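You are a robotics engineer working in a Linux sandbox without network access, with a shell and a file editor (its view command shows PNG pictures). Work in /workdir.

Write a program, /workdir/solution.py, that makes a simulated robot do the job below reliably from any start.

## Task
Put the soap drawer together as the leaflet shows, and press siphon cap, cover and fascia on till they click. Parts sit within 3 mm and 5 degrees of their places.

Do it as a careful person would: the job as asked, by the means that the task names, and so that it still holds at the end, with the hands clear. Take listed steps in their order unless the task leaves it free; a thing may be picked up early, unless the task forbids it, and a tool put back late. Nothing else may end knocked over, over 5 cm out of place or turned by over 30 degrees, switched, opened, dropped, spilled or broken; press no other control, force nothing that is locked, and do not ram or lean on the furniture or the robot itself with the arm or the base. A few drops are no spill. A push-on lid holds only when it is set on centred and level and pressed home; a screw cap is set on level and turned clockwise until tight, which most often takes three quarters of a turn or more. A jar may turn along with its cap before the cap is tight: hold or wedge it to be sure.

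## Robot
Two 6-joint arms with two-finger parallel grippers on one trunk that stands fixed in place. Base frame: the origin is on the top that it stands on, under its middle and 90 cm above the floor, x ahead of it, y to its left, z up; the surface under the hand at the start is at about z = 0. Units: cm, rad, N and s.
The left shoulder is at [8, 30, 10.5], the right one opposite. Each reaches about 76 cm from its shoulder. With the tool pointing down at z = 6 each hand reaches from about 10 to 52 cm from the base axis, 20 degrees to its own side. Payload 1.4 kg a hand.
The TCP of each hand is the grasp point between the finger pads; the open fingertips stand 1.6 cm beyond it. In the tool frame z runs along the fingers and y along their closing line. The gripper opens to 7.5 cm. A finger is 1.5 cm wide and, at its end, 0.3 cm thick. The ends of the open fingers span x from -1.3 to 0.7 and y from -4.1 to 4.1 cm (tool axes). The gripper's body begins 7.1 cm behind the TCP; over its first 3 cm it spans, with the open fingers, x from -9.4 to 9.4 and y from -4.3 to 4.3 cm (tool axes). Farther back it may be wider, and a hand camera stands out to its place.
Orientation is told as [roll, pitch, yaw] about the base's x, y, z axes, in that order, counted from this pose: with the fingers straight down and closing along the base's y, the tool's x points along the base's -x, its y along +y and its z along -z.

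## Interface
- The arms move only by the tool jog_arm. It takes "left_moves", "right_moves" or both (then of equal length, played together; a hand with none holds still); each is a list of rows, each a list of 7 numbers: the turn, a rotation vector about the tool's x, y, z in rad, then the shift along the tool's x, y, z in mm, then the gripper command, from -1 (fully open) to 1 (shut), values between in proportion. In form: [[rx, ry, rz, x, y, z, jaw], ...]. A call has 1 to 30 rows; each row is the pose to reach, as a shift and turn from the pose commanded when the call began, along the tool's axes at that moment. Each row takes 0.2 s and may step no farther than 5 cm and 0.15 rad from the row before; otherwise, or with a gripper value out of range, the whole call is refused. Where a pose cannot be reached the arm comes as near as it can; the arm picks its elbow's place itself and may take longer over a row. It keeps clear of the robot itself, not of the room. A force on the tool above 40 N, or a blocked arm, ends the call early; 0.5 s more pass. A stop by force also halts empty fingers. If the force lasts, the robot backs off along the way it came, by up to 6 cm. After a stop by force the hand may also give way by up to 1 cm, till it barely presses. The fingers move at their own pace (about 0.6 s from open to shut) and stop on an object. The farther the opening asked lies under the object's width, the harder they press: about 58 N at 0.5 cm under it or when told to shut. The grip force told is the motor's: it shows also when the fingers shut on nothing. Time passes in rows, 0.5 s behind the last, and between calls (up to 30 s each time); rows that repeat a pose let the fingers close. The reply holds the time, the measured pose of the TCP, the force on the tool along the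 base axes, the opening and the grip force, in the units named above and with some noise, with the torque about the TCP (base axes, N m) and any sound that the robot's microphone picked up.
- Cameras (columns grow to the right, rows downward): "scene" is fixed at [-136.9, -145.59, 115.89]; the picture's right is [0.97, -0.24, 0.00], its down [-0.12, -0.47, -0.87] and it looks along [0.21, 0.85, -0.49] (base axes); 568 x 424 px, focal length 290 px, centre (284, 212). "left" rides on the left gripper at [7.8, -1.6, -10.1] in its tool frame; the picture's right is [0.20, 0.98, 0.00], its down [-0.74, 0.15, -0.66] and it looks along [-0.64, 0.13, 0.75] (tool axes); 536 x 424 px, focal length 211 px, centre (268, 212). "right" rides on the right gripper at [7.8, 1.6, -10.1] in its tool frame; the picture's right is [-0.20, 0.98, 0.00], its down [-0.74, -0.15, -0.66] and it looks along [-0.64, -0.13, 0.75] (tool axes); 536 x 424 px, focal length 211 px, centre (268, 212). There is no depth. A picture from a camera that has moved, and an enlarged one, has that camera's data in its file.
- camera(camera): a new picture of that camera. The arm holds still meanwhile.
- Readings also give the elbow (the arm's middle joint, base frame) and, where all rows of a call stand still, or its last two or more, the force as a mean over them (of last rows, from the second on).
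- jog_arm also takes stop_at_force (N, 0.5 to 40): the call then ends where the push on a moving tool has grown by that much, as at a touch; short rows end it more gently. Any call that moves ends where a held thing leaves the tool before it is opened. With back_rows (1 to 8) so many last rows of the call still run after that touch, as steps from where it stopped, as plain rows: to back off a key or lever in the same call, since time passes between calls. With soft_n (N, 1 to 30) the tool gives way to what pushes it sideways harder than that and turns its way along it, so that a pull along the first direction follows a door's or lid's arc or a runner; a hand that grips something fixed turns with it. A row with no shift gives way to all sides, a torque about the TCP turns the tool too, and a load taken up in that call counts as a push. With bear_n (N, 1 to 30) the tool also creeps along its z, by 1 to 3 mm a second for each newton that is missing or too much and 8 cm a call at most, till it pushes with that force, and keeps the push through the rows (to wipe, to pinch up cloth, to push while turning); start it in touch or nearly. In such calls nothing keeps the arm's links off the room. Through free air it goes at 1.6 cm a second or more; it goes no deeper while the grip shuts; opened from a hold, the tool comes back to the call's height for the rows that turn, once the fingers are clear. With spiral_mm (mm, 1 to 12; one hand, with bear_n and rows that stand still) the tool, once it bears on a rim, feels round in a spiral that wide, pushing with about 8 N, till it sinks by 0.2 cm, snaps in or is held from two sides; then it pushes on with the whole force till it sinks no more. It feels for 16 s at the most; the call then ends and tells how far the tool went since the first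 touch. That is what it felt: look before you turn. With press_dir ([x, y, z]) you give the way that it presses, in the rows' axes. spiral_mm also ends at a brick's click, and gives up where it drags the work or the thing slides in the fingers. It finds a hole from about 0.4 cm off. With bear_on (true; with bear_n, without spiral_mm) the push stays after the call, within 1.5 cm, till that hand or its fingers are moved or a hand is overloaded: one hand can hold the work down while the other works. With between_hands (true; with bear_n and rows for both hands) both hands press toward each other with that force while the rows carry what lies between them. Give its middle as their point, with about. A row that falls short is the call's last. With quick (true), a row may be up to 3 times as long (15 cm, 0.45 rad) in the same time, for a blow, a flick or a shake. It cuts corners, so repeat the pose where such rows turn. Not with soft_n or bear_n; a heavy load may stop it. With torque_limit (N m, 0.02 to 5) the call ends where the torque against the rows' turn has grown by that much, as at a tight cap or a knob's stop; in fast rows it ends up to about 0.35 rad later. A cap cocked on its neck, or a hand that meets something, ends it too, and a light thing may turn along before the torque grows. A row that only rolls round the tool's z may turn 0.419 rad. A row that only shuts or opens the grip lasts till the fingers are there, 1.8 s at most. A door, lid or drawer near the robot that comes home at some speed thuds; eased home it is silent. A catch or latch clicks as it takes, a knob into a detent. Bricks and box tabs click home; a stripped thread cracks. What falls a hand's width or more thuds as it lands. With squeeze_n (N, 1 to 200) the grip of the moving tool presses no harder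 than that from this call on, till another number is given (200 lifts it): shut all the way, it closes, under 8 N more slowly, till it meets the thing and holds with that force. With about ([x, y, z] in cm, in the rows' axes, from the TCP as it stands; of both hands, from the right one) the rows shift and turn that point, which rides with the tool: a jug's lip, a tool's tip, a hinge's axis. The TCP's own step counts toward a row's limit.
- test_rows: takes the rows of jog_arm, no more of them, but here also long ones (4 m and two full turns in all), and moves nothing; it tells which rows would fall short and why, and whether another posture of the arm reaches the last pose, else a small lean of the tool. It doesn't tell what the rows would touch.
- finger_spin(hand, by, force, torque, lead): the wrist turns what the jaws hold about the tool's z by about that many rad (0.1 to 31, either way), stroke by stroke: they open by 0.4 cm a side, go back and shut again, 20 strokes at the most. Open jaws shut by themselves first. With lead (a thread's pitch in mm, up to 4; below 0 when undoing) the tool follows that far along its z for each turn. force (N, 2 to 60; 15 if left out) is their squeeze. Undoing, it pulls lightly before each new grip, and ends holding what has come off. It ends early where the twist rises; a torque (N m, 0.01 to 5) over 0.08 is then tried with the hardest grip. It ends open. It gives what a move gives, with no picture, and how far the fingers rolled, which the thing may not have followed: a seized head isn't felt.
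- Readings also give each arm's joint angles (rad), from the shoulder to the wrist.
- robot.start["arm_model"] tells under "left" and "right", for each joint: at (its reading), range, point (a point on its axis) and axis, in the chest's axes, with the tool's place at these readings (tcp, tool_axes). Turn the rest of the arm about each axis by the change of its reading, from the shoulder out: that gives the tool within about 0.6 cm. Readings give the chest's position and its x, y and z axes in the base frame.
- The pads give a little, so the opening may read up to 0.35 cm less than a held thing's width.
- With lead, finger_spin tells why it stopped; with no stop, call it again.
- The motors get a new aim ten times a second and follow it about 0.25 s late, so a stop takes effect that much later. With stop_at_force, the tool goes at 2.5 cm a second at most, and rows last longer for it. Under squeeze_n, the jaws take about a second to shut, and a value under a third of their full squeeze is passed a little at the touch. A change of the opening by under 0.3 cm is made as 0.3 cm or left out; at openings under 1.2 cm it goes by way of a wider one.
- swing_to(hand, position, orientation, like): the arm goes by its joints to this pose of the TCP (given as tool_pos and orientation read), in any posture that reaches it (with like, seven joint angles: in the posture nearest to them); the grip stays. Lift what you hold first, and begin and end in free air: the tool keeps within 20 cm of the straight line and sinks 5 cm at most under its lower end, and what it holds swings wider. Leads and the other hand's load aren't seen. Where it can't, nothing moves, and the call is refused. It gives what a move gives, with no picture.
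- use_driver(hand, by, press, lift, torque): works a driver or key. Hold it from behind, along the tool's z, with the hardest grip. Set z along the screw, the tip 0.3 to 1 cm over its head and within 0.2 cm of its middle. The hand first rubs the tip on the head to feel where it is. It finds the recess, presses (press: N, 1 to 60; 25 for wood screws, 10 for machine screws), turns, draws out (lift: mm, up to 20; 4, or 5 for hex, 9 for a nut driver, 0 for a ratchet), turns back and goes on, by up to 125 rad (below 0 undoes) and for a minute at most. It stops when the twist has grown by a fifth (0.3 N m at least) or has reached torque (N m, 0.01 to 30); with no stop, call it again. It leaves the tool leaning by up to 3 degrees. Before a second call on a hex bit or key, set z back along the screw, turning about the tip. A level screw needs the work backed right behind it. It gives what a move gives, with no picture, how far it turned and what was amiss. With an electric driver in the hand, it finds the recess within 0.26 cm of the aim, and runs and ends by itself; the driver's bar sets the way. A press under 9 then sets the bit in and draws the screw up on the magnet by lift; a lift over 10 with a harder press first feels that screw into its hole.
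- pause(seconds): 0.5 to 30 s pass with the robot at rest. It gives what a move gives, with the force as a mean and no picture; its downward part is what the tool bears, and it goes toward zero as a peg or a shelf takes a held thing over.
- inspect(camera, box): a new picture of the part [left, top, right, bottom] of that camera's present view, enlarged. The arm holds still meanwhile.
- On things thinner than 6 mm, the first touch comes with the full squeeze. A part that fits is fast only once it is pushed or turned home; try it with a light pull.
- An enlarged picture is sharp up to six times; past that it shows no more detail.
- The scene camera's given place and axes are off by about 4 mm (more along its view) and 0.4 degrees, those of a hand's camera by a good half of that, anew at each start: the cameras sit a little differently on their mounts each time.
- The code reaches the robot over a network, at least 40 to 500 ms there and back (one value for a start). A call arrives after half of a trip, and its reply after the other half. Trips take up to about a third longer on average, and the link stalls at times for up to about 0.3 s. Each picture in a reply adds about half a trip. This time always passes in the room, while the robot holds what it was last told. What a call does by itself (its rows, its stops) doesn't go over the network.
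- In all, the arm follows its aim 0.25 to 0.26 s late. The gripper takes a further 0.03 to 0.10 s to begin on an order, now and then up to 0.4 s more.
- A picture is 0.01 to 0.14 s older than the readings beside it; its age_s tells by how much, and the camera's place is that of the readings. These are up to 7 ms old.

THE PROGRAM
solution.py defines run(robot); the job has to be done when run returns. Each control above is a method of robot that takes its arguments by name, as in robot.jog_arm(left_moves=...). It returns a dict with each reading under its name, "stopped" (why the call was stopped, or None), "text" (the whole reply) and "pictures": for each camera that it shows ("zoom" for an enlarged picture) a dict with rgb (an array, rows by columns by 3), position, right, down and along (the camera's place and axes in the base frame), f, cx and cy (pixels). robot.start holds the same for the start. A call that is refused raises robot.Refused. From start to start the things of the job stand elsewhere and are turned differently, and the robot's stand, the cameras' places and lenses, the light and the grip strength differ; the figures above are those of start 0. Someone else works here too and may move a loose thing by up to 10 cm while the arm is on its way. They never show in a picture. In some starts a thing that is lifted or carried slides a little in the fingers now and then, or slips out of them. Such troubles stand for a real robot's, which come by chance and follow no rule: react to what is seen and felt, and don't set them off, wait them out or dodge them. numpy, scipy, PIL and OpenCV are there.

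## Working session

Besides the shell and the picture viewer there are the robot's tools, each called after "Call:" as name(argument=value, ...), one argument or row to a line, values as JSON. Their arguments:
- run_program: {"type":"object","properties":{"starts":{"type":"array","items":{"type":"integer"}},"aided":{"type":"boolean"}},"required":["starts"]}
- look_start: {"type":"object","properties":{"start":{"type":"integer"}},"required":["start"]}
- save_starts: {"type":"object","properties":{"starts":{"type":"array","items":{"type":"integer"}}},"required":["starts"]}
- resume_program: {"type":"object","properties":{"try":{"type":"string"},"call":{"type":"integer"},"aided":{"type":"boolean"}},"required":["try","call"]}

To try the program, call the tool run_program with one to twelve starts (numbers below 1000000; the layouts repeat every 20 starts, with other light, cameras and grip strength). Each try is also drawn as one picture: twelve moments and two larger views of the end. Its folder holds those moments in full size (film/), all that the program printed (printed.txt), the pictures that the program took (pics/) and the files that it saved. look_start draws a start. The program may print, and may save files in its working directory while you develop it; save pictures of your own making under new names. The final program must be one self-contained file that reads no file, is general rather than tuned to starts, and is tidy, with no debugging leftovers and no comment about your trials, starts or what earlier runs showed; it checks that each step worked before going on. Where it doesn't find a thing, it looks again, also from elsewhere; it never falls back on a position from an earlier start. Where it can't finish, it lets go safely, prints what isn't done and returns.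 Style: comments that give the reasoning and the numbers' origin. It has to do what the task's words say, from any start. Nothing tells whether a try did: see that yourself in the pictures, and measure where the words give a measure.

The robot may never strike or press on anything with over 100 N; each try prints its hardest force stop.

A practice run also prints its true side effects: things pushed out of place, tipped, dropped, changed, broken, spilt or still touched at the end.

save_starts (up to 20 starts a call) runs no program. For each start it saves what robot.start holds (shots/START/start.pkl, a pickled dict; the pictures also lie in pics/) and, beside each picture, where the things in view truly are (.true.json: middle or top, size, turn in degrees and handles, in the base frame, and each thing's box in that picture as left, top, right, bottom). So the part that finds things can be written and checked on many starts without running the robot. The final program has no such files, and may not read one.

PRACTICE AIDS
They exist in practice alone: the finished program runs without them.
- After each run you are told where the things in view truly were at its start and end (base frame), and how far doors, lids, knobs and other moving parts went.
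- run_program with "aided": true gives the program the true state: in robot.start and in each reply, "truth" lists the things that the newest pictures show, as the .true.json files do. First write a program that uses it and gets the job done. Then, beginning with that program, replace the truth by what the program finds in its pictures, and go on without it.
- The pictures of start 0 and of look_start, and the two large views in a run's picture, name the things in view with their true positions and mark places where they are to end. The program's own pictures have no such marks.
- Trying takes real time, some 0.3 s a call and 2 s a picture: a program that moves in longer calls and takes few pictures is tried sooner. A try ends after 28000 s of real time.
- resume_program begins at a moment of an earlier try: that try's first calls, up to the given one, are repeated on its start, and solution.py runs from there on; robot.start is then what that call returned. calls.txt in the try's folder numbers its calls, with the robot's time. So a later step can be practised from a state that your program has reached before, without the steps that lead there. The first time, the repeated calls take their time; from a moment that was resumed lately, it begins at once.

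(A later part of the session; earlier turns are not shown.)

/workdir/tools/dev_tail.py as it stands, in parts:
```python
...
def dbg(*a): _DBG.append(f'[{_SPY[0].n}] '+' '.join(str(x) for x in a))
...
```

Call:
run_program(
  starts=[3,5,9,0,1,2,4,7,10,11,12,15],
  aided=true,
)

```text
start 3: the program ran to its end; ended at 608 s after 478 calls; force stops 0; side effects: none; picture: runs/016_start3/film.png
truly, at the start (base frame, cm): soap drawer tub middle [28.5, 16.9, 4.1], turned -90.0 degrees; liquid gate middle [24.6, 36.9, 4.3], turned -90.0 degrees; bleach insert middle [30.8, -14.1, 4.2], turned -90.0 degrees; siphon cap middle [34.7, 34.0, 2.9], turned -90.0 degrees; softener cover middle [28.8, -21.6, 2.2], turned -90.0 degrees; drawer fascia middle [30.6, 48.4, 4.6], turned -90.0 degrees; steamer switch middle [50.0, -30.7, 5.6], turned to -0.0 degrees (shut 0.0, open 50.0); steamer lid middle [50.0, -36.7, 15.5], turned to -0.0 degrees (shut 0.0, open 95.0); garment steamer middle [47.2, -40.4, 11.8], turned -90.0 degrees; leaflet middle [54.0, -7.8, 13.7], turned -90.0 degrees; clothes brush middle [26.0, 66.0, 1.8], turned -176.0 degrees; starch trigger middle [40.4, 65.4, 18.1], turned to -0.0 degrees (shut 0.0, open 20.0); starch spray bottle middle [43.9, 66.0, 11.6], turned -170.0 degrees; lint roller middle [22.0, -40.0, 2.6], turned -85.0 degrees; green project board middle [28.7, 16.9, 1.1], turned -90.0 degrees; garment steamer cord middle [63.1, -43.5, 3.8]
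truly, at the end (base frame, cm): soap drawer tub middle [27.8, 11.4, 4.1], turned -72.0 degrees; liquid gate middle [31.4, 17.2, 5.6], turned -72.0 degrees; bleach insert middle [24.9, 5.0, 5.5], turned -72.0 degrees; softener cover middle [25.4, 9.9, 8.0], turned -72.0 degrees; drawer fascia middle [18.3, 8.3, 5.9], turned -72.0 degrees; lint roller middle [22.0, -40.0, 2.6], turned -85.0 degrees; garment steamer middle [47.2, -40.4, 11.8], turned -90.0 degrees; steamer lid middle [50.0, -36.7, 15.5], turned to -0.0 degrees (shut 0.0, open 95.0); green project board middle [28.7, 16.9, 1.1], turned -90.0 degrees; steamer switch middle [50.0, -30.7, 5.6], turned to -0.0 degrees (shut 0.0, open 50.0); clothes brush middle [26.0, 66.0, 1.8], turned -176.0 degrees; iron middle [57.5, 35.0, 7.6], turned -90.0 degrees; starch spray bottle middle [43.9, 66.0, 11.6], turned -170.0 degrees; leaflet middle [54.0, -7.8, 13.7], turned -90.0 degrees; kitchen scale middle [28.0, -66.0, 0.9], turned -90.0 degrees; garment steamer cord middle [63.1, -43.5, 3.8]
truly, parts that move: steamer switch turns from 0 (shut) to 50 (open) degrees: -0 at the start, -0 to -0 on the way, -0 at the end; steamer lid turns from 0 (shut) to 95 (open) degrees: -0 at the start, -0 to -0 on the way, -0 at the end; starch trigger turns from 0 (shut) to 20 (open) degrees: -0 at the start, -0 to -0 on the way, -0 at the end; iron heat dial turns from 0 (shut) to 270 (open) degrees: 0 at the start, 0 to 0 on the way, 0 at the end; steam button slides from 0 (shut) to 3 (open) mm: -0 at the start, -0 to -0 on the way, -0 at the end; stain remover trigger turns from 0 (shut) to 20 (open) degrees: -0 at the start, -0 to -0 on the way, -0 at the end
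[478] The drawer is together; cap, cover and fascia have clicked.
{'slid': 2, 'lower': 8, 'stage': 3}

start 5: the program ran to its end; ended at 501 s after 372 calls; force stops 0; side effects: none; picture: runs/016_start5/film.png
truly, at the start (base frame, cm): soap drawer tub middle [33.4, 17.1, 4.1], turned -90.0 degrees; liquid gate middle [29.7, 37.1, 4.3], turned -90.0 degrees; bleach insert middle [35.4, -14.0, 4.2], turned -90.0 degrees; siphon cap middle [39.7, 34.0, 2.9], turned -90.0 degrees; softener cover middle [33.4, -21.4, 2.2], turned -90.0 degrees; drawer fascia middle [35.7, 48.5, 4.6], turned -90.0 degrees; green project board middle [33.6, 17.1, 1.1], turned -90.0 degrees; steamer switch middle [55.0, -30.7, 5.6], turned to -0.0 degrees (shut 0.0, open 50.0); garment steamer middle [52.2, -40.4, 11.8], turned -90.0 degrees; steamer lid middle [55.0, -36.7, 15.5], turned to -0.0 degrees (shut 0.0, open 95.0); iron heat dial middle [62.5, 33.5, 7.9], turned to 0.0 degrees (shut 0.0, open 270.0); leaflet middle [59.0, -7.8, 13.7], turned -90.0 degrees; iron middle [62.5, 35.0, 7.6], turned -90.0 degrees; lint roller middle [27.0, -40.0, 2.6], turned -85.0 degrees; garment steamer cord middle [68.1, -43.5, 3.8]; starch spray bottle middle [48.9, 66.0, 11.6], turned -170.0 degrees
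truly, at the end (base frame, cm): soap drawer tub middle [33.4, 17.1, 4.1], turned -90.0 degrees; liquid gate middle [38.6, 21.4, 5.6], turned -90.0 degrees; bleach insert middle [28.4, 12.0, 5.5], turned -90.0 degrees; softener cover middle [30.6, 16.4, 8.0], turned -90.0 degrees; drawer fascia middle [23.4, 17.1, 5.9], turned -90.0 degrees; lint roller middle [27.0, -40.0, 2.6], turned -85.0 degrees; garment steamer middle [52.2, -40.4, 11.8], turned -90.0 degrees; steamer lid middle [55.0, -36.7, 15.5], turned to -0.0 degrees (shut 0.0, open 95.0); steamer switch middle [55.0, -30.7, 5.6], turned to -0.0 degrees (shut 0.0, open 50.0); green project board middle [33.6, 17.1, 1.1], turned -90.0 degrees; starch spray bottle middle [48.9, 66.0, 11.6], turned -170.0 degrees; leaflet middle [59.0, -7.8, 13.7], turned -90.0 degrees; iron middle [62.5, 35.0, 7.6], turned -90.0 degrees; kitchen scale middle [33.0, -66.0, 0.9], turned -90.0 degrees; stain remover spray bottle middle [64.9, 66.0, 11.6], turned -160.0 degrees
truly, parts that move: steamer switch turns from 0 (shut) to 50 (open) degrees: -0 at the start, -0 to -0 on the way, -0 at the end; steamer lid turns from 0 (shut) to 95 (open) degrees: -0 at the start, -0 to -0 on the way, -0 at the end; iron heat dial turns from 0 (shut) to 270 (open) degrees: 0 at the start, 0 to 0 on the way, 0 at the end; stain remover trigger turns from 0 (shut) to 20 (open) degrees: -0 at the start, -0 to -0 on the way, -0 at the end; steam button slides from 0 (shut) to 3 (open) mm: -0 at the start, -0 to -0 on the way, -0 at the end; starch trigger turns from 0 (shut) to 20 (open) degrees: -0 at the start, -0 to -0 on the way, -0 at the end
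[372] The drawer is together; cap, cover and fascia have clicked.
{'slid': 0, 'lower': 5, 'stage': 2}

start 9: the program ran to its end; ended at 674 s after 617 calls; force stops 0; side effects: none; picture: runs/016_start9/film.png
truly, at the start (base frame, cm): soap drawer tub middle [32.5, 17.0, 4.1], turned -89.0 degrees; liquid gate middle [28.4, 36.9, 4.3], turned -89.0 degrees; bleach insert middle [35.3, -13.9, 4.2], turned -89.0 degrees; siphon cap middle [38.4, 34.1, 2.9], turned -89.0 degrees; softener cover middle [33.4, -21.5, 2.2], turned -89.0 degrees; drawer fascia middle [34.2, 48.5, 4.6], turned -89.0 degrees; green project board middle [32.7, 17.0, 1.1], turned -89.0 degrees; steamer switch middle [55.0, -30.7, 5.6], turned to -0.0 degrees (shut 0.0, open 50.0); garment steamer middle [52.2, -40.4, 11.8], turned -90.0 degrees; steamer lid middle [55.0, -36.7, 15.5], turned to -0.0 degrees (shut 0.0, open 95.0); iron heat dial middle [62.5, 33.5, 7.9], turned to 0.0 degrees (shut 0.0, open 270.0); leaflet middle [59.0, -7.8, 13.7], turned -90.0 degrees; iron middle [62.5, 35.0, 7.6], turned -90.0 degrees; lint roller middle [27.0, -40.0, 2.6], turned -85.0 degrees; steam button middle [55.0, -45.2, 15.2], slid to -0.0 (shut 0.0, open 0.3); starch spray bottle middle [48.9, 66.0, 11.6], turned -170.0 degrees
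truly, at the end (base frame, cm): soap drawer tub middle [35.9, 22.3, 4.1], turned -90.0 degrees; liquid gate middle [41.1, 26.7, 5.6], turned -90.0 degrees; bleach insert middle [31.1, 17.2, 5.5], turned -89.0 degrees; siphon cap middle [36.4, 21.6, 4.6], turned -88.0 degrees; softener cover middle [33.1, 21.6, 8.0], turned -90.0 degrees; drawer fascia middle [25.9, 22.3, 6.0], turned -90.0 degrees; lint roller middle [27.0, -40.0, 2.6], turned -85.0 degrees; clothes brush middle [31.0, 66.0, 1.8], turned -176.0 degrees; garment steamer middle [52.2, -40.4, 11.8], turned -90.0 degrees; steamer lid middle [55.0, -36.7, 15.5], turned to -0.0 degrees (shut 0.0, open 95.0); green project board middle [32.7, 17.0, 1.1], turned -89.0 degrees; kitchen scale middle [33.0, -66.0, 0.9], turned -90.0 degrees; iron heat dial middle [62.5, 33.5, 7.9], turned to 0.0 degrees (shut 0.0, open 270.0); leaflet middle [59.0, -7.8, 13.7], turned -90.0 degrees; iron middle [62.5, 35.0, 7.6], turned -90.0 degrees
truly, parts that move: steamer switch turns from 0 (shut) to 50 (open) degrees: -0 at the start, -0 to -0 on the way, -0 at the end; steamer lid turns from 0 (shut) to 95 (open) degrees: -0 at the start, -0 to -0 on the way, -0 at the end; iron heat dial turns from 0 (shut) to 270 (open) degrees: 0 at the start, 0 to 0 on the way, 0 at the end; steam button slides from 0 (shut) to 3 (open) mm: -0 at the start, -0 to -0 on the way, -0 at the end; stain remover trigger turns from 0 (shut) to 20 (open) degrees: -0 at the start, -0 to -0 on the way, -0 at the end; starch trigger turns from 0 (shut) to 20 (open) degrees: -0 at the start, -0 to -0 on the way, -0 at the end; kitchen scale tare button slides from 0 (shut) to 2 (open) mm: -0 at the start, -0 to -0 on the way, -0 at the end
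[583] Mishap: the drawer fascia is not seen in its place.
[616] Mishap: no grasp takes the drawer fascia to its place.
[616] Mishap: no grasp takes the drawer fascia to its place.
[616] Mishap: no grasp takes the drawer fascia to its place.
[616] Mishap: no grasp takes the drawer fascia to its place.
[616] Mishap: no grasp takes the drawer fascia to its place.
[616] Mishap: no grasp takes the drawer fascia to its place.
[616] Mishap: no grasp takes the drawer fascia to its place.
[616] Mishap: no grasp takes the drawer fascia to its place.
[616] Mishap: no grasp takes the drawer fascia to its place.
[616] Mishap: no grasp takes the drawer fascia to its place.
[616] Stopped: the drawer fascia can't be fitted.
[617] Not done: drawer fascia.
{'slid': 1, 'lower': 13, 'stage': 2}

start 0: the program ran to its end; ended at 479 s after 356 calls; force stops 0; side effects: none; picture: runs/016_start0/film.png
truly, at the start (base frame, cm): soap drawer tub middle [34.3, 11.0, 4.1], turned -90.0 degrees; liquid gate middle [30.5, 31.0, 4.3], turned -90.0 degrees; bleach insert middle [36.5, -20.0, 4.2], turned -90.0 degrees; siphon cap middle [40.5, 28.0, 2.9], turned -90.0 degrees; softener cover middle [34.5, -27.5, 2.2], turned -90.0 degrees; drawer fascia middle [36.5, 42.5, 4.6], turned -90.0 degrees; steamer switch middle [55.0, -35.7, 5.6], turned to -0.0 degrees (shut 0.0, open 50.0); garment steamer middle [52.2, -45.4, 11.8], turned -90.0 degrees; steamer lid middle [55.0, -41.7, 15.5], turned to -0.0 degrees (shut 0.0, open 95.0); green project board middle [34.5, 11.0, 1.1], turned -90.0 degrees; iron heat dial middle [62.5, 28.5, 7.9], turned to 0.0 degrees (shut 0.0, open 270.0); iron middle [62.5, 30.0, 7.6], turned -90.0 degrees; lint roller middle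 [27.0, -45.0, 2.6], turned -85.0 degrees; leaflet middle [59.0, -12.8, 13.7], turned -90.0 degrees; steam button middle [55.0, -50.2, 15.2], slid to -0.0 (shut 0.0, open 0.3); starch spray bottle middle [48.9, 61.0, 11.6], turned -170.0 degrees
truly, at the end (base frame, cm): soap drawer tub middle [34.2, 11.0, 4.1], turned -90.0 degrees; liquid gate middle [39.4, 15.4, 5.6], turned -89.0 degrees; bleach insert middle [29.4, 6.0, 5.5], turned -90.0 degrees; softener cover middle [31.4, 10.3, 8.0], turned -90.0 degrees; drawer fascia middle [24.2, 11.1, 5.9], turned -90.0 degrees; lint roller middle [27.0, -45.0, 2.6], turned -85.0 degrees; garment steamer middle [52.2, -45.4, 11.8], turned -90.0 degrees; steamer switch middle [55.0, -35.7, 5.6], turned to -0.0 degrees (shut 0.0, open 50.0); steamer lid middle [55.0, -41.7, 15.5], turned to -0.0 degrees (shut 0.0, open 95.0); green project board middle [34.5, 11.0, 1.1], turned -90.0 degrees; starch spray bottle middle [48.9, 61.0, 11.6], turned -170.0 degrees; leaflet middle [59.0, -12.8, 13.7], turned -90.0 degrees; iron middle [62.5, 30.0, 7.6], turned -90.0 degrees; kitchen scale middle [33.0, -71.0, 0.9], turned -90.0 degrees
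truly, parts that move: steamer switch turns from 0 (shut) to 50 (open) degrees: -0 at the start, -0 to -0 on the way, -0 at the end; steamer lid turns from 0 (shut) to 95 (open) degrees: -0 at the start, -0 to -0 on the way, -0 at the end; iron heat dial turns from 0 (shut) to 270 (open) degrees: 0 at the start, 0 to 0 on the way, 0 at the end; steam button slides from 0 (shut) to 3 (open) mm: -0 at the start, -0 to -0 on the way, -0 at the end; stain remover trigger turns from 0 (shut) to 20 (open) degrees: -0 at the start, -0 to -0 on the way, -0 at the end; starch trigger turns from 0 (shut) to 20 (open) degrees: -0 at the start, -0 to -0 on the way, -0 at the end
[356] The drawer is together; cap, cover and fascia have clicked.
{'slid': 0, 'lower': 5, 'stage': 2}

start 1: the program ran to its end; ended at 459 s after 360 calls; force stops 0; side effects: none; picture: runs/016_start1/film.png
truly, at the start (base frame, cm): soap drawer tub middle [31.4, 16.7, 4.1], turned -92.0 degrees; liquid gate middle [28.5, 36.9, 4.3], turned -92.0 degrees; bleach insert middle [32.3, -14.4, 4.2], turned -92.0 degrees; siphon cap middle [38.4, 33.4, 2.9], turned -92.0 degrees; softener cover middle [30.0, -21.8, 2.2], turned -92.0 degrees; drawer fascia middle [35.0, 48.1, 4.6], turned -92.0 degrees; green project board middle [31.6, 16.7, 1.1], turned -92.0 degrees; steamer switch middle [55.0, -30.7, 5.6], turned to -0.0 degrees (shut 0.0, open 50.0); garment steamer middle [52.2, -40.4, 11.8], turned -90.0 degrees; steamer lid middle [55.0, -36.7, 15.5], turned to -0.0 degrees (shut 0.0, open 95.0); iron heat dial middle [62.5, 33.5, 7.9], turned to 0.0 degrees (shut 0.0, open 270.0); leaflet middle [59.0, -7.8, 13.7], turned -90.0 degrees; iron middle [62.5, 35.0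, 7.6], turned -90.0 degrees; lint roller middle [27.0, -40.0, 2.6], turned -85.0 degrees; steam button middle [55.0, -45.2, 15.2], slid to -0.0 (shut 0.0, open 0.3); garment steamer cord middle [68.1, -43.5, 3.8]
truly, at the end (base frame, cm): soap drawer tub middle [31.5, 16.7, 4.1], turned -93.0 degrees; liquid gate middle [36.8, 20.8, 5.6], turned -93.0 degrees; bleach insert middle [26.4, 11.8, 5.5], turned -93.0 degrees; softener cover middle [28.7, 16.1, 8.0], turned -93.0 degrees; drawer fascia middle [21.5, 17.1, 5.9], turned -93.0 degrees; lint roller middle [27.0, -40.0, 2.6], turned -85.0 degrees; clothes brush middle [31.0, 66.0, 1.8], turned -176.0 degrees; garment steamer middle [52.2, -40.4, 11.8], turned -90.0 degrees; steamer lid middle [55.0, -36.7, 15.5], turned to -0.0 degrees (shut 0.0, open 95.0); green project board middle [31.7, 16.7, 1.1], turned -92.0 degrees; steamer switch middle [55.0, -30.7, 5.6], turned to -0.0 degrees (shut 0.0, open 50.0); starch spray bottle middle [48.9, 66.0, 11.6], turned -170.0 degrees; kitchen scale middle [33.0, -66.0, 0.9], turned -90.0 degrees; iron middle [62.5, 35.0, 7.6], turned -90.0 degrees; leaflet middle [59.0, -7.8, 13.7], turned -90.0 degrees
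truly, parts that move: steamer switch turns from 0 (shut) to 50 (open) degrees: -0 at the start, -0 to -0 on the way, -0 at the end; steamer lid turns from 0 (shut) to 95 (open) degrees: -0 at the start, -0 to -0 on the way, -0 at the end; iron heat dial turns from 0 (shut) to 270 (open) degrees: 0 at the start, 0 to 0 on the way, 0 at the end; steam button slides from 0 (shut) to 3 (open) mm: -0 at the start, -0 to -0 on the way, -0 at the end; stain remover trigger turns from 0 (shut) to 20 (open) degrees: -0 at the start, -0 to -0 on the way, -0 at the end; starch trigger turns from 0 (shut) to 20 (open) degrees: -0 at the start, -0 to -0 on the way, -0 at the end
[360] The drawer is together; cap, cover and fascia have clicked.
{'slid': 0, 'lower': 5, 'stage': 2}

start 2: the program ran to its end; ended at 391 s after 347 calls; force stops 0; side effects: none; picture: runs/016_start2/film.png
truly, at the start (base frame, cm): soap drawer tub middle [34.3, 16.0, 4.1], turned -90.0 degrees; liquid gate middle [30.5, 36.0, 4.3], turned -90.0 degrees; bleach insert middle [36.5, -15.0, 4.2], turned -90.0 degrees; siphon cap middle [40.5, 33.0, 2.9], turned -90.0 degrees; softener cover middle [34.5, -22.5, 2.2], turned -90.0 degrees; drawer fascia middle [36.5, 47.5, 4.6], turned -90.0 degrees; green project board middle [34.5, 16.0, 1.1], turned -90.0 degrees; steamer switch middle [55.0, -30.7, 5.6], turned to -0.0 degrees (shut 0.0, open 50.0); garment steamer middle [52.2, -40.4, 11.8], turned -90.0 degrees; steamer lid middle [55.0, -36.7, 15.5], turned to -0.0 degrees (shut 0.0, open 95.0); iron heat dial middle [62.5, 33.5, 7.9], turned to 0.0 degrees (shut 0.0, open 270.0); leaflet middle [59.0, -7.8, 13.7], turned -90.0 degrees; iron middle [62.5, 35.0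, 7.6], turned -90.0 degrees; lint roller middle [27.0, -40.0, 2.6], turned -85.0 degrees; steam button middle [55.0, -45.2, 15.2], slid to -0.0 (shut 0.0, open 0.3); garment steamer cord middle [68.1, -43.5, 3.8]
truly, at the end (base frame, cm): soap drawer tub middle [34.4, 16.0, 4.1], turned -90.0 degrees; liquid gate middle [39.5, 20.5, 5.6], turned -90.0 degrees; bleach insert middle [29.4, 11.0, 5.5], turned -90.0 degrees; softener cover middle [31.6, 15.3, 8.0], turned -90.0 degrees; drawer fascia middle [24.3, 16.0, 5.9], turned -90.0 degrees; lint roller middle [27.0, -40.0, 2.6], turned -85.0 degrees; clothes brush middle [31.0, 66.0, 1.8], turned -176.0 degrees; garment steamer middle [52.2, -40.4, 11.8], turned -90.0 degrees; steamer lid middle [55.0, -36.7, 15.5], turned to -0.0 degrees (shut 0.0, open 95.0); steamer switch middle [55.0, -30.7, 5.6], turned to -0.0 degrees (shut 0.0, open 50.0); green project board middle [34.5, 16.0, 1.1], turned -90.0 degrees; starch spray bottle middle [48.9, 66.0, 11.6], turned -170.0 degrees; leaflet middle [59.0, -7.8, 13.7], turned -90.0 degrees; kitchen scale middle [33.0, -66.0, 0.9], turned -90.0 degrees; iron middle [62.5, 35.0, 7.6], turned -90.0 degrees
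truly, parts that move: steamer switch turns from 0 (shut) to 50 (open) degrees: -0 at the start, -0 to -0 on the way, -0 at the end; steamer lid turns from 0 (shut) to 95 (open) degrees: -0 at the start, -0 to -0 on the way, -0 at the end; iron heat dial turns from 0 (shut) to 270 (open) degrees: 0 at the start, 0 to 0 on the way, 0 at the end; steam button slides from 0 (shut) to 3 (open) mm: -0 at the start, -0 to -0 on the way, -0 at the end; stain remover trigger turns from 0 (shut) to 20 (open) degrees: -0 at the start, -0 to -0 on the way, -0 at the end; starch trigger turns from 0 (shut) to 20 (open) degrees: -0 at the start, -0 to -0 on the way, -0 at the end
[347] The drawer is together; cap, cover and fascia have clicked.
{'slid': 0, 'lower': 5, 'stage': 2}

start 4: the program ran to its end; ended at 462 s after 373 calls; force stops 0; side effects: none; picture: runs/016_start4/film.png
truly, at the start (base frame, cm): soap drawer tub middle [34.3, 16.0, 4.1], turned -90.0 degrees; liquid gate middle [30.5, 36.0, 4.3], turned -90.0 degrees; bleach insert middle [36.5, -15.0, 4.2], turned -90.0 degrees; siphon cap middle [40.5, 33.0, 2.9], turned -90.0 degrees; softener cover middle [34.5, -22.5, 2.2], turned -90.0 degrees; drawer fascia middle [36.5, 47.5, 4.6], turned -90.0 degrees; green project board middle [34.5, 16.0, 1.1], turned -90.0 degrees; steamer switch middle [55.0, -30.7, 5.6], turned to -0.0 degrees (shut 0.0, open 50.0); garment steamer middle [52.2, -40.4, 11.8], turned -90.0 degrees; steamer lid middle [55.0, -36.7, 15.5], turned to -0.0 degrees (shut 0.0, open 95.0); iron heat dial middle [62.5, 33.5, 7.9], turned to 0.0 degrees (shut 0.0, open 270.0); leaflet middle [59.0, -7.8, 13.7], turned -90.0 degrees; iron middle [62.5, 35.0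, 7.6], turned -90.0 degrees; lint roller middle [27.0, -40.0, 2.6], turned -85.0 degrees; steam button middle [55.0, -45.2, 15.2], slid to -0.0 (shut 0.0, open 0.3); starch spray bottle middle [48.9, 66.0, 11.6], turned -170.0 degrees
truly, at the end (base frame, cm): soap drawer tub middle [34.5, 16.0, 4.1], turned -90.0 degrees; liquid gate middle [39.7, 20.3, 5.6], turned -90.0 degrees; bleach insert middle [29.6, 10.9, 5.5], turned -90.0 degrees; softener cover middle [31.7, 15.3, 8.0], turned -90.0 degrees; drawer fascia middle [24.5, 16.0, 5.9], turned -90.0 degrees; lint roller middle [27.0, -40.0, 2.6], turned -85.0 degrees; garment steamer middle [52.2, -40.4, 11.8], turned -90.0 degrees; steamer lid middle [55.0, -36.7, 15.5], turned to -0.0 degrees (shut 0.0, open 95.0); steamer switch middle [55.0, -30.7, 5.6], turned to -0.0 degrees (shut 0.0, open 50.0); green project board middle [34.5, 16.0, 1.1], turned -90.0 degrees; starch spray bottle middle [48.9, 66.0, 11.6], turned -170.0 degrees; kitchen scale middle [33.0, -66.0, 0.9], turned -90.0 degrees; leaflet middle [59.0, -7.8, 13.7], turned -90.0 degrees; iron middle [62.5, 35.0, 7.6], turned -90.0 degrees
truly, parts that move: steamer switch turns from 0 (shut) to 50 (open) degrees: -0 at the start, -0 to -0 on the way, -0 at the end; steamer lid turns from 0 (shut) to 95 (open) degrees: -0 at the start, -0 to -0 on the way, -0 at the end; iron heat dial turns from 0 (shut) to 270 (open) degrees: 0 at the start, 0 to 0 on the way, 0 at the end; steam button slides from 0 (shut) to 3 (open) mm: -0 at the start, -0 to -0 on the way, -0 at the end; stain remover trigger turns from 0 (shut) to 20 (open) degrees: -0 at the start, -0 to -0 on the way, -0 at the end; starch trigger turns from 0 (shut) to 20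 (open) degrees: -0 at the start, -0 to -0 on the way, -0 at the end
[373] The drawer is together; cap, cover and fascia have clicked.
{'slid': 0, 'lower': 5, 'stage': 3}

start 7: the program ran to its end; ended at 1385 s after 862 calls; force stops 0; side effects: none; picture: runs/016_start7/film.png
truly, at the start (base frame, cm): soap drawer tub middle [34.3, 16.0, 4.1], turned -90.0 degrees; liquid gate middle [30.5, 36.0, 4.3], turned -90.0 degrees; bleach insert middle [36.5, -15.0, 4.2], turned -90.0 degrees; siphon cap middle [40.5, 33.0, 2.9], turned -90.0 degrees; softener cover middle [34.5, -22.5, 2.2], turned -90.0 degrees; drawer fascia middle [36.5, 47.5, 4.6], turned -90.0 degrees; green project board middle [34.5, 16.0, 1.1], turned -90.0 degrees; steamer switch middle [55.0, -30.7, 5.6], turned to -0.0 degrees (shut 0.0, open 50.0); garment steamer middle [52.2, -40.4, 11.8], turned -90.0 degrees; steamer lid middle [55.0, -36.7, 15.5], turned to -0.0 degrees (shut 0.0, open 95.0); iron heat dial middle [62.5, 33.5, 7.9], turned to 0.0 degrees (shut 0.0, open 270.0); leaflet middle [59.0, -7.8, 13.7], turned -90.0 degrees; iron middle [62.5, 35.0, 7.6], turned -90.0 degrees; lint roller middle [27.0, -40.0, 2.6], turned -85.0 degrees; steam button middle [55.0, -45.2, 15.2], slid to -0.0 (shut 0.0, open 0.3); garment steamer cord middle [68.1, -43.5, 3.8]
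truly, at the end (base frame, cm): soap drawer tub middle [32.0, 10.0, 4.1], turned -90.0 degrees; liquid gate middle [37.1, 14.3, 5.6], turned -90.0 degrees; drawer fascia middle [22.0, 9.9, 6.0], turned -90.0 degrees; lint roller middle [27.0, -40.0, 2.6], turned -85.0 degrees; green project board middle [34.5, 16.0, 1.1], turned -90.0 degrees; garment steamer middle [52.2, -40.4, 11.8], turned -90.0 degrees; steamer lid middle [55.0, -36.7, 15.5], turned to -0.0 degrees (shut 0.0, open 95.0); steamer switch middle [55.0, -30.7, 5.6], turned to -0.0 degrees (shut 0.0, open 50.0); clothes brush middle [31.0, 66.0, 1.8], turned -176.0 degrees; iron heat dial middle [62.5, 33.5, 7.9], turned to 0.0 degrees (shut 0.0, open 270.0); starch spray bottle middle [48.9, 66.0, 11.6], turned -170.0 degrees; kitchen scale middle [33.0, -66.0, 0.9], turned -90.0 degrees; iron middle [62.5, 35.0, 7.6], turned -90.0 degrees; leaflet middle [59.0, -7.8, 13.7], turned -90.0 degrees
truly, parts that move: steamer switch turns from 0 (shut) to 50 (open) degrees: -0 at the start, -0 to -0 on the way, -0 at the end; steamer lid turns from 0 (shut) to 95 (open) degrees: -0 at the start, -0 to -0 on the way, -0 at the end; iron heat dial turns from 0 (shut) to 270 (open) degrees: 0 at the start, 0 to 0 on the way, 0 at the end; steam button slides from 0 (shut) to 3 (open) mm: -0 at the start, -0 to -0 on the way, -0 at the end; starch trigger turns from 0 (shut) to 20 (open) degrees: -0 at the start, -0 to -0 on the way, -0 at the end; kitchen scale tare button slides from 0 (shut) to 2 (open) mm: -0 at the start, -0 to -0 on the way, -0 at the end
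[349] Mishap: the drawer fascia is not seen in its place.
[394] Mishap: the drawer fascia is nowhere to be seen.
[441] Mishap: the drawer fascia is nowhere to be seen.
[487] Mishap: the drawer fascia is nowhere to be seen.
[534] Mishap: the drawer fascia is nowhere to be seen.
[580] Mishap: the drawer fascia is nowhere to be seen.
[627] Mishap: the drawer fascia is nowhere to be seen.
[674] Mishap: the drawer fascia is nowhere to be seen.
[721] Mishap: the drawer fascia is nowhere to be seen.
[767] Mishap: the drawer fascia is nowhere to be seen.
[813] Mishap: the drawer fascia is nowhere to be seen.
[861] Mishap: the drawer fascia is nowhere to be seen.
[861] Stopped: the drawer fascia can't be fitted.
[862] Not done: drawer fascia.
{'slid': 0, 'lower': 5, 'stage': 1}

start 10: the program ran to its end; ended at 531 s after 525 calls; force stops 0; side effects: none; picture: runs/016_start10/film.png
truly, at the start (base frame, cm): soap drawer tub middle [34.3, 16.0, 4.1], turned -90.0 degrees; liquid gate middle [30.5, 36.0, 4.3], turned -90.0 degrees; bleach insert middle [36.5, -15.0, 4.2], turned -90.0 degrees; siphon cap middle [40.5, 33.0, 2.9], turned -90.0 degrees; softener cover middle [34.5, -22.5, 2.2], turned -90.0 degrees; drawer fascia middle [36.5, 47.5, 4.6], turned -90.0 degrees; green project board middle [34.5, 16.0, 1.1], turned -90.0 degrees; steamer switch middle [55.0, -30.7, 5.6], turned to -0.0 degrees (shut 0.0, open 50.0); garment steamer middle [52.2, -40.4, 11.8], turned -90.0 degrees; steamer lid middle [55.0, -36.7, 15.5], turned to -0.0 degrees (shut 0.0, open 95.0); iron heat dial middle [62.5, 33.5, 7.9], turned to 0.0 degrees (shut 0.0, open 270.0); leaflet middle [59.0, -7.8, 13.7], turned -90.0 degrees; iron middle [62.5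, 35.0, 7.6], turned -90.0 degrees; lint roller middle [27.0, -40.0, 2.6], turned -85.0 degrees; steam button middle [55.0, -45.2, 15.2], slid to -0.0 (shut 0.0, open 0.3); garment steamer cord middle [68.1, -43.5, 3.8]
truly, at the end (base frame, cm): soap drawer tub middle [34.4, 16.0, 4.1], turned -90.0 degrees; liquid gate middle [39.5, 20.4, 5.6], turned -90.0 degrees; bleach insert middle [29.5, 11.0, 5.5], turned -90.0 degrees; softener cover middle [31.6, 15.3, 8.0], turned -90.0 degrees; drawer fascia middle [24.3, 16.0, 5.9], turned -90.0 degrees; lint roller middle [27.0, -40.0, 2.6], turned -85.0 degrees; clothes brush middle [31.0, 66.0, 1.8], turned -176.0 degrees; garment steamer middle [52.2, -40.4, 11.8], turned -90.0 degrees; steamer lid middle [55.0, -36.7, 15.5], turned to -0.0 degrees (shut 0.0, open 95.0); steamer switch middle [55.0, -30.7, 5.6], turned to -0.0 degrees (shut 0.0, open 50.0); green project board middle [34.5, 16.0, 1.1], turned -90.0 degrees; starch spray bottle middle [48.9, 66.0, 11.6], turned -170.0 degrees; iron middle [62.5, 35.0, 7.6], turned -90.0 degrees; leaflet middle [59.0, -7.8, 13.7], turned -90.0 degrees; kitchen scale middle [33.0, -66.0, 0.9], turned -90.0 degrees
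truly, parts that move: steamer switch turns from 0 (shut) to 50 (open) degrees: -0 at the start, -0 to -0 on the way, -0 at the end; steamer lid turns from 0 (shut) to 95 (open) degrees: -0 at the start, -0 to -0 on the way, -0 at the end; iron heat dial turns from 0 (shut) to 270 (open) degrees: 0 at the start, 0 to 0 on the way, 0 at the end; steam button slides from 0 (shut) to 3 (open) mm: -0 at the start, -0 to -0 on the way, -0 at the end; stain remover trigger turns from 0 (shut) to 20 (open) degrees: -0 at the start, -0 to -0 on the way, -0 at the end; starch trigger turns from 0 (shut) to 20 (open) degrees: -0 at the start, -0 to -0 on the way, -0 at the end
[525] The drawer is together; cap, cover and fascia have clicked.
{'slid': 1, 'lower': 9, 'stage': 2}

start 11: the program ran to its end; ended at 1699 s after 583 calls; force stops 0; side effects: none; picture: runs/016_start11/film.png
truly, at the start (base frame, cm): soap drawer tub middle [34.3, 16.0, 4.1], turned -90.0 degrees; liquid gate middle [30.5, 36.0, 4.3], turned -90.0 degrees; bleach insert middle [36.5, -15.0, 4.2], turned -90.0 degrees; siphon cap middle [40.5, 33.0, 2.9], turned -90.0 degrees; softener cover middle [34.5, -22.5, 2.2], turned -90.0 degrees; drawer fascia middle [36.5, 47.5, 4.6], turned -90.0 degrees; green project board middle [34.5, 16.0, 1.1], turned -90.0 degrees; steamer switch middle [55.0, -30.7, 5.6], turned to -0.0 degrees (shut 0.0, open 50.0); garment steamer middle [52.2, -40.4, 11.8], turned -90.0 degrees; steamer lid middle [55.0, -36.7, 15.5], turned to -0.0 degrees (shut 0.0, open 95.0); iron heat dial middle [62.5, 33.5, 7.9], turned to 0.0 degrees (shut 0.0, open 270.0); leaflet middle [59.0, -7.8, 13.7], turned -90.0 degrees; iron middle [62.5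, 35.0, 7.6], turned -90.0 degrees; lint roller middle [27.0, -40.0, 2.6], turned -85.0 degrees; steam button middle [55.0, -45.2, 15.2], slid to -0.0 (shut 0.0, open 0.3); garment steamer cord middle [68.1, -43.5, 3.8]
truly, at the end (base frame, cm): soap drawer tub middle [35.4, 7.3, 4.1], turned -89.0 degrees; liquid gate middle [30.5, 36.0, 4.3], turned -90.0 degrees; bleach insert middle [36.5, -15.0, 4.2], turned -90.0 degrees; siphon cap middle [35.9, 6.6, 4.6], turned -90.0 degrees; softener cover middle [34.5, -22.5, 2.2], turned -90.0 degrees; drawer fascia middle [36.5, 47.5, 4.6], turned -90.0 degrees; lint roller middle [27.0, -40.0, 2.6], turned -85.0 degrees; green project board middle [34.5, 16.0, 1.1], turned -90.0 degrees; garment steamer middle [52.2, -40.4, 11.8], turned -90.0 degrees; steamer lid middle [55.0, -36.7, 15.5], turned to -0.0 degrees (shut 0.0, open 95.0); steamer switch middle [55.0, -30.7, 5.6], turned to -0.0 degrees (shut 0.0, open 50.0); clothes brush middle [31.0, 66.0, 1.8], turned -176.0 degrees; iron heat dial middle [62.5, 33.5, 7.9], turned to 0.0 degrees (shut 0.0, open 270.0); iron middle [62.5, 35.0, 7.6], turned -90.0 degrees; kitchen scale middle [33.0, -66.0, 0.9], turned -90.0 degrees; leaflet middle [59.0, -7.8, 13.7], turned -90.0 degrees
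truly, parts that move: steamer switch turns from 0 (shut) to 50 (open) degrees: -0 at the start, -0 to -0 on the way, -0 at the end; steamer lid turns from 0 (shut) to 95 (open) degrees: -0 at the start, -0 to -0 on the way, -0 at the end; iron heat dial turns from 0 (shut) to 270 (open) degrees: 0 at the start, 0 to 0 on the way, 0 at the end; steam button slides from 0 (shut) to 3 (open) mm: -0 at the start, -0 to -0 on the way, -0 at the end; starch trigger turns from 0 (shut) to 20 (open) degrees: -0 at the start, -0 to -0 on the way, -0 at the end; kitchen scale tare button slides from 0 (shut) to 2 (open) mm: -0 at the start, -0 to -0 on the way, -0 at the end
[142] Mishap: no grasp takes the softener cover to its place.
[182] Mishap: no grasp takes the softener cover to its place.
[222] Mishap: no grasp takes the softener cover to its place.
[262] Mishap: no grasp takes the softener cover to its place.
[302] Mishap: no grasp takes the softener cover to its place.
[342] Mishap: no grasp takes the softener cover to its place.
[382] Mishap: no grasp takes the softener cover to its place.
[422] Mishap: no grasp takes the softener cover to its place.
[462] Mishap: no grasp takes the softener cover to its place.
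[502] Mishap: no grasp takes the softener cover to its place.
[542] Mishap: no grasp takes the softener cover to its place.
[582] Mishap: no grasp takes the softener cover to its place.
[582] Stopped: the softener cover can't be fitted.
[583] Not done: softener cover, liquid gate, bleach insert, drawer fascia.
{'slid': 0, 'lower': 1, 'stage': 0}

start 12: the program ran to its end; ended at 543 s after 526 calls; force stops 0; side effects: none; picture: runs/016_start12/film.png
truly, at the start (base frame, cm): soap drawer tub middle [34.3, 16.0, 4.1], turned -90.0 degrees; liquid gate middle [30.5, 36.0, 4.3], turned -90.0 degrees; bleach insert middle [36.5, -15.0, 4.2], turned -90.0 degrees; siphon cap middle [40.5, 33.0, 2.9], turned -90.0 degrees; softener cover middle [34.5, -22.5, 2.2], turned -90.0 degrees; drawer fascia middle [36.5, 47.5, 4.6], turned -90.0 degrees; green project board middle [34.5, 16.0, 1.1], turned -90.0 degrees; steamer switch middle [55.0, -30.7, 5.6], turned to -0.0 degrees (shut 0.0, open 50.0); garment steamer middle [52.2, -40.4, 11.8], turned -90.0 degrees; steamer lid middle [55.0, -36.7, 15.5], turned to -0.0 degrees (shut 0.0, open 95.0); iron heat dial middle [62.5, 33.5, 7.9], turned to 0.0 degrees (shut 0.0, open 270.0); leaflet middle [59.0, -7.8, 13.7], turned -90.0 degrees; iron middle [62.5, 35.0, 7.6], turned -90.0 degrees; lint roller middle [27.0, -40.0, 2.6], turned -85.0 degrees; steam button middle [55.0, -45.2, 15.2], slid to -0.0 (shut 0.0, open 0.3); starch spray bottle middle [48.9, 66.0, 11.6], turned -170.0 degrees
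truly, at the end (base frame, cm): soap drawer tub middle [34.3, 16.1, 4.1], turned -90.0 degrees; liquid gate middle [39.4, 20.5, 5.6], turned -90.0 degrees; bleach insert middle [29.4, 11.0, 5.5], turned -90.0 degrees; softener cover middle [31.5, 15.4, 8.0], turned -90.0 degrees; drawer fascia middle [24.2, 16.1, 5.9], turned -90.0 degrees; lint roller middle [27.0, -40.0, 2.6], turned -85.0 degrees; clothes brush middle [31.0, 66.0, 1.8], turned -176.0 degrees; garment steamer middle [52.2, -40.4, 11.8], turned -90.0 degrees; steamer lid middle [55.0, -36.7, 15.5], turned to -0.0 degrees (shut 0.0, open 95.0); steamer switch middle [55.0, -30.7, 5.6], turned to -0.0 degrees (shut 0.0, open 50.0); green project board middle [34.5, 16.0, 1.1], turned -90.0 degrees; starch spray bottle middle [48.9, 66.0, 11.6], turned -170.0 degrees; iron middle [62.5, 35.0, 7.6], turned -90.0 degrees; leaflet middle [59.0, -7.8, 13.7], turned -90.0 degrees; kitchen scale middle [33.0, -66.0, 0.9], turned -90.0 degrees
truly, parts that move: steamer switch turns from 0 (shut) to 50 (open) degrees: -0 at the start, -0 to -0 on the way, -0 at the end; steamer lid turns from 0 (shut) to 95 (open) degrees: -0 at the start, -0 to -0 on the way, -0 at the end; iron heat dial turns from 0 (shut) to 270 (open) degrees: 0 at the start, 0 to 0 on the way, 0 at the end; steam button slides from 0 (shut) to 3 (open) mm: -0 at the start, -0 to -0 on the way, -0 at the end; stain remover trigger turns from 0 (shut) to 20 (open) degrees: -0 at the start, -0 to -0 on the way, -0 at the end; starch trigger turns from 0 (shut) to 20 (open) degrees: -0 at the start, -0 to -0 on the way, -0 at the end
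[408] Mishap: the bleach insert does not go in.
[526] The drawer is together; cap, cover and fascia have clicked.
{'slid': 3, 'lower': 11, 'stage': 3}

start 15: the program ran to its end; ended at 555 s after 359 calls; force stops 0; side effects: none; picture: runs/016_start15/film.png
truly, at the start (base frame, cm): soap drawer tub middle [34.3, 16.0, 4.1], turned -90.0 degrees; liquid gate middle [30.5, 36.0, 4.3], turned -90.0 degrees; bleach insert middle [36.5, -15.0, 4.2], turned -90.0 degrees; siphon cap middle [40.5, 33.0, 2.9], turned -90.0 degrees; softener cover middle [34.5, -22.5, 2.2], turned -90.0 degrees; drawer fascia middle [36.5, 47.5, 4.6], turned -90.0 degrees; green project board middle [34.5, 16.0, 1.1], turned -90.0 degrees; steamer switch middle [55.0, -30.7, 5.6], turned to -0.0 degrees (shut 0.0, open 50.0); garment steamer middle [52.2, -40.4, 11.8], turned -90.0 degrees; steamer lid middle [55.0, -36.7, 15.5], turned to -0.0 degrees (shut 0.0, open 95.0); iron heat dial middle [62.5, 33.5, 7.9], turned to 0.0 degrees (shut 0.0, open 270.0); leaflet middle [59.0, -7.8, 13.7], turned -90.0 degrees; iron middle [62.5, 35.0, 7.6], turned -90.0 degrees; lint roller middle [27.0, -40.0, 2.6], turned -85.0 degrees; steam button middle [55.0, -45.2, 15.2], slid to -0.0 (shut 0.0, open 0.3); iron cord middle [67.2, 6.9, 3.4]
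truly, at the end (base frame, cm): soap drawer tub middle [36.6, 11.4, 4.1], turned -91.0 degrees; liquid gate middle [41.9, 15.7, 5.6], turned -91.0 degrees; bleach insert middle [31.5, 6.3, 5.5], turned -91.0 degrees; softener cover middle [33.8, 10.7, 8.0], turned -91.0 degrees; drawer fascia middle [26.5, 11.5, 5.9], turned -91.0 degrees; lint roller middle [27.0, -40.0, 2.6], turned -85.0 degrees; green project board middle [34.5, 16.0, 1.1], turned -90.0 degrees; garment steamer middle [52.2, -40.4, 11.8], turned -90.0 degrees; steamer lid middle [55.0, -36.7, 15.5], turned to -0.0 degrees (shut 0.0, open 95.0); steamer switch middle [55.0, -30.7, 5.6], turned to -0.0 degrees (shut 0.0, open 50.0); starch spray bottle middle [48.9, 66.0, 11.6], turned -170.0 degrees; iron heat dial middle [62.5, 33.5, 7.9], turned to 0.0 degrees (shut 0.0, open 270.0); leaflet middle [59.0, -7.8, 13.7], turned -90.0 degrees; iron middle [62.5, 35.0, 7.6], turned -90.0 degrees; kitchen scale middle [33.0, -66.0, 0.9], turned -90.0 degrees
truly, parts that move: steamer switch turns from 0 (shut) to 50 (open) degrees: -0 at the start, -0 to -0 on the way, -0 at the end; steamer lid turns from 0 (shut) to 95 (open) degrees: -0 at the start, -0 to -0 on the way, -0 at the end; iron heat dial turns from 0 (shut) to 270 (open) degrees: 0 at the start, 0 to 0 on the way, 0 at the end; steam button slides from 0 (shut) to 3 (open) mm: -0 at the start, -0 to -0 on the way, -0 at the end; kitchen scale tare button slides from 0 (shut) to 2 (open) mm: -0 at the start, -0 to -0 on the way, -0 at the end; starch trigger turns from 0 (shut) to 20 (open) degrees: -0 at the start, -0 to -0 on the way, -0 at the end
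[359] The drawer is together; cap, cover and fascia have clicked.
{'slid': 0, 'lower': 5, 'stage': 3}
```

```bash
cd /workdir && cat > tools/ev.sh <<'EOF'
#!/bin/bash
# key events of a run
for r in "$@"; do echo "== $r"; grep -E "SLID|LOWERED|PRINT|SEAT.*False|PLAN|Traceback|Error|thud" runs/$r/dbg.txt | sed -E 's/ +/ /g; s/PLAN ([a-z]+ [a-z]+ [a-z]+) \[[^]]*\]/PLAN \1/' | cut -c1-170 | awk '{k=$0; sub(/^\[[0-9]+\]/,"",k); if(k!=p) print; p=k}'; done
EOF
chmod +x tools/ev.sh; tools/ev.sh 016_start3 016_start9 016_start10 016_start12 | grep -v PLAN
```

```text
== 016_start3
[86] LOWERED siphon cap 0.29
[153] LOWERED softener cover 0.18
[205] LOWERED liquid gate 0.29
[278] LOWERED bleach insert -0.01
[318] SLID drawer fascia [ 0.04 1.14 -1.8 0.04 -0.03 -0.02] true [19.5, 19.5, 11.7] y3 t14 est [18.31 20.51 11.72]
[343] SLID drawer fascia [ 0.05 -1.32 -0.19 -0.03 0. 0.01] true [18.8, 7.3, 10.9] y20 t1 est [17.77 7.49 10.88]
[367] LOWERED drawer fascia 3.45
[408] LOWERED drawer fascia 3.33
[437] LOWERED drawer fascia 3.45
[472] LOWERED drawer fascia -0.2
[478] PRINT The drawer is together; cap, cover and fascia have clicked.
== 016_start9
[89] LOWERED siphon cap 0.16
[148] LOWERED softener cover 0.16
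[213] LOWERED liquid gate 0.21
[259] SLID bleach insert [-0.05 0.11 -0.08 -0.11 -0.01 0.01] true [31.2, 17.3, 11.6] y0 t1 est [31.4 17.62 11.5 ]
[280] LOWERED bleach insert 5.3
[310] LOWERED bleach insert 5.15
[337] LOWERED bleach insert 5.48
[370] LOWERED bleach insert 5.51
[397] LOWERED bleach insert 5.32
[433] LOWERED bleach insert 0.11
[484] LOWERED drawer fascia 5.19
[521] LOWERED drawer fascia 5.06
[538] LOWERED drawer fascia 7.8
[576] LOWERED drawer fascia 0.59
[583] SEAT drawer fascia False [25.9, 22.3, 6.0] y0 t0 [35.9, 22.3, 4.1] y0 t0
[583] PRINT Mishap: the drawer fascia is not seen in its place.
[588] SEAT drawer fascia False [25.9, 22.3, 6.0] y0 t0 [35.9, 22.3, 4.1] y0 t0
[616] PRINT Mishap: no grasp takes the drawer fascia to its place.
[616] PRINT Stopped: the drawer fascia can't be fitted.
[617] PRINT Not done: drawer fascia.
== 016_start10
[83] LOWERED siphon cap 0.27
[162] LOWERED softener cover 0.16
[220] LOWERED liquid gate 0.12
[281] LOWERED bleach insert 4.1
[311] LOWERED bleach insert 0.14
[343] SLID drawer fascia [ 0.11 -0.11 -0.73 -0.01 -0.03 -0.01] true [24.3, 16.0, 11.0] y-1 t2 est [23.93 16. 10.91]
[381] LOWERED drawer fascia 3.39
[434] LOWERED drawer fascia 3.42
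[475] LOWERED drawer fascia 3.3
[510] LOWERED drawer fascia 0.08
[525] PRINT The drawer is together; cap, cover and fascia have clicked.
== 016_start12
[98] LOWERED siphon cap 0.17
[159] LOWERED softener cover 0.21
[214] LOWERED liquid gate 0.42
[266] SLID bleach insert [-0.05 0.27 0.15 -0.13 -0.01 0.01] true [29.4, 11.1, 11.0] y0 t1 est [28.59 11.16 11.04]
[284] LOWERED bleach insert 5.31
[305] LOWERED bleach insert 5.53
[326] LOWERED bleach insert 5.3
[359] LOWERED bleach insert 5.32
[380] LOWERED bleach insert 5.72
[407] LOWERED bleach insert 5.4
[408] PRINT Mishap: the bleach insert does not go in.
[410] SLID bleach insert [ 0.02 -0.15 0.11 0.12 0. -0. ] true [28.8, -2.1, 6.3] y-46 t7 est [28.12 -2.13 6.93]
[443] SLID bleach insert [-0.05 0.16 0.23 -0.11 -0.01 0.01] true [29.4, 11.0, 10.3] y0 t1 est [28.6 11.06 10.37]
[453] LOWERED bleach insert -0.01
[511] LOWERED drawer fascia 0.35
[526] PRINT The drawer is together; cap, cover and fascia have clicked.
```

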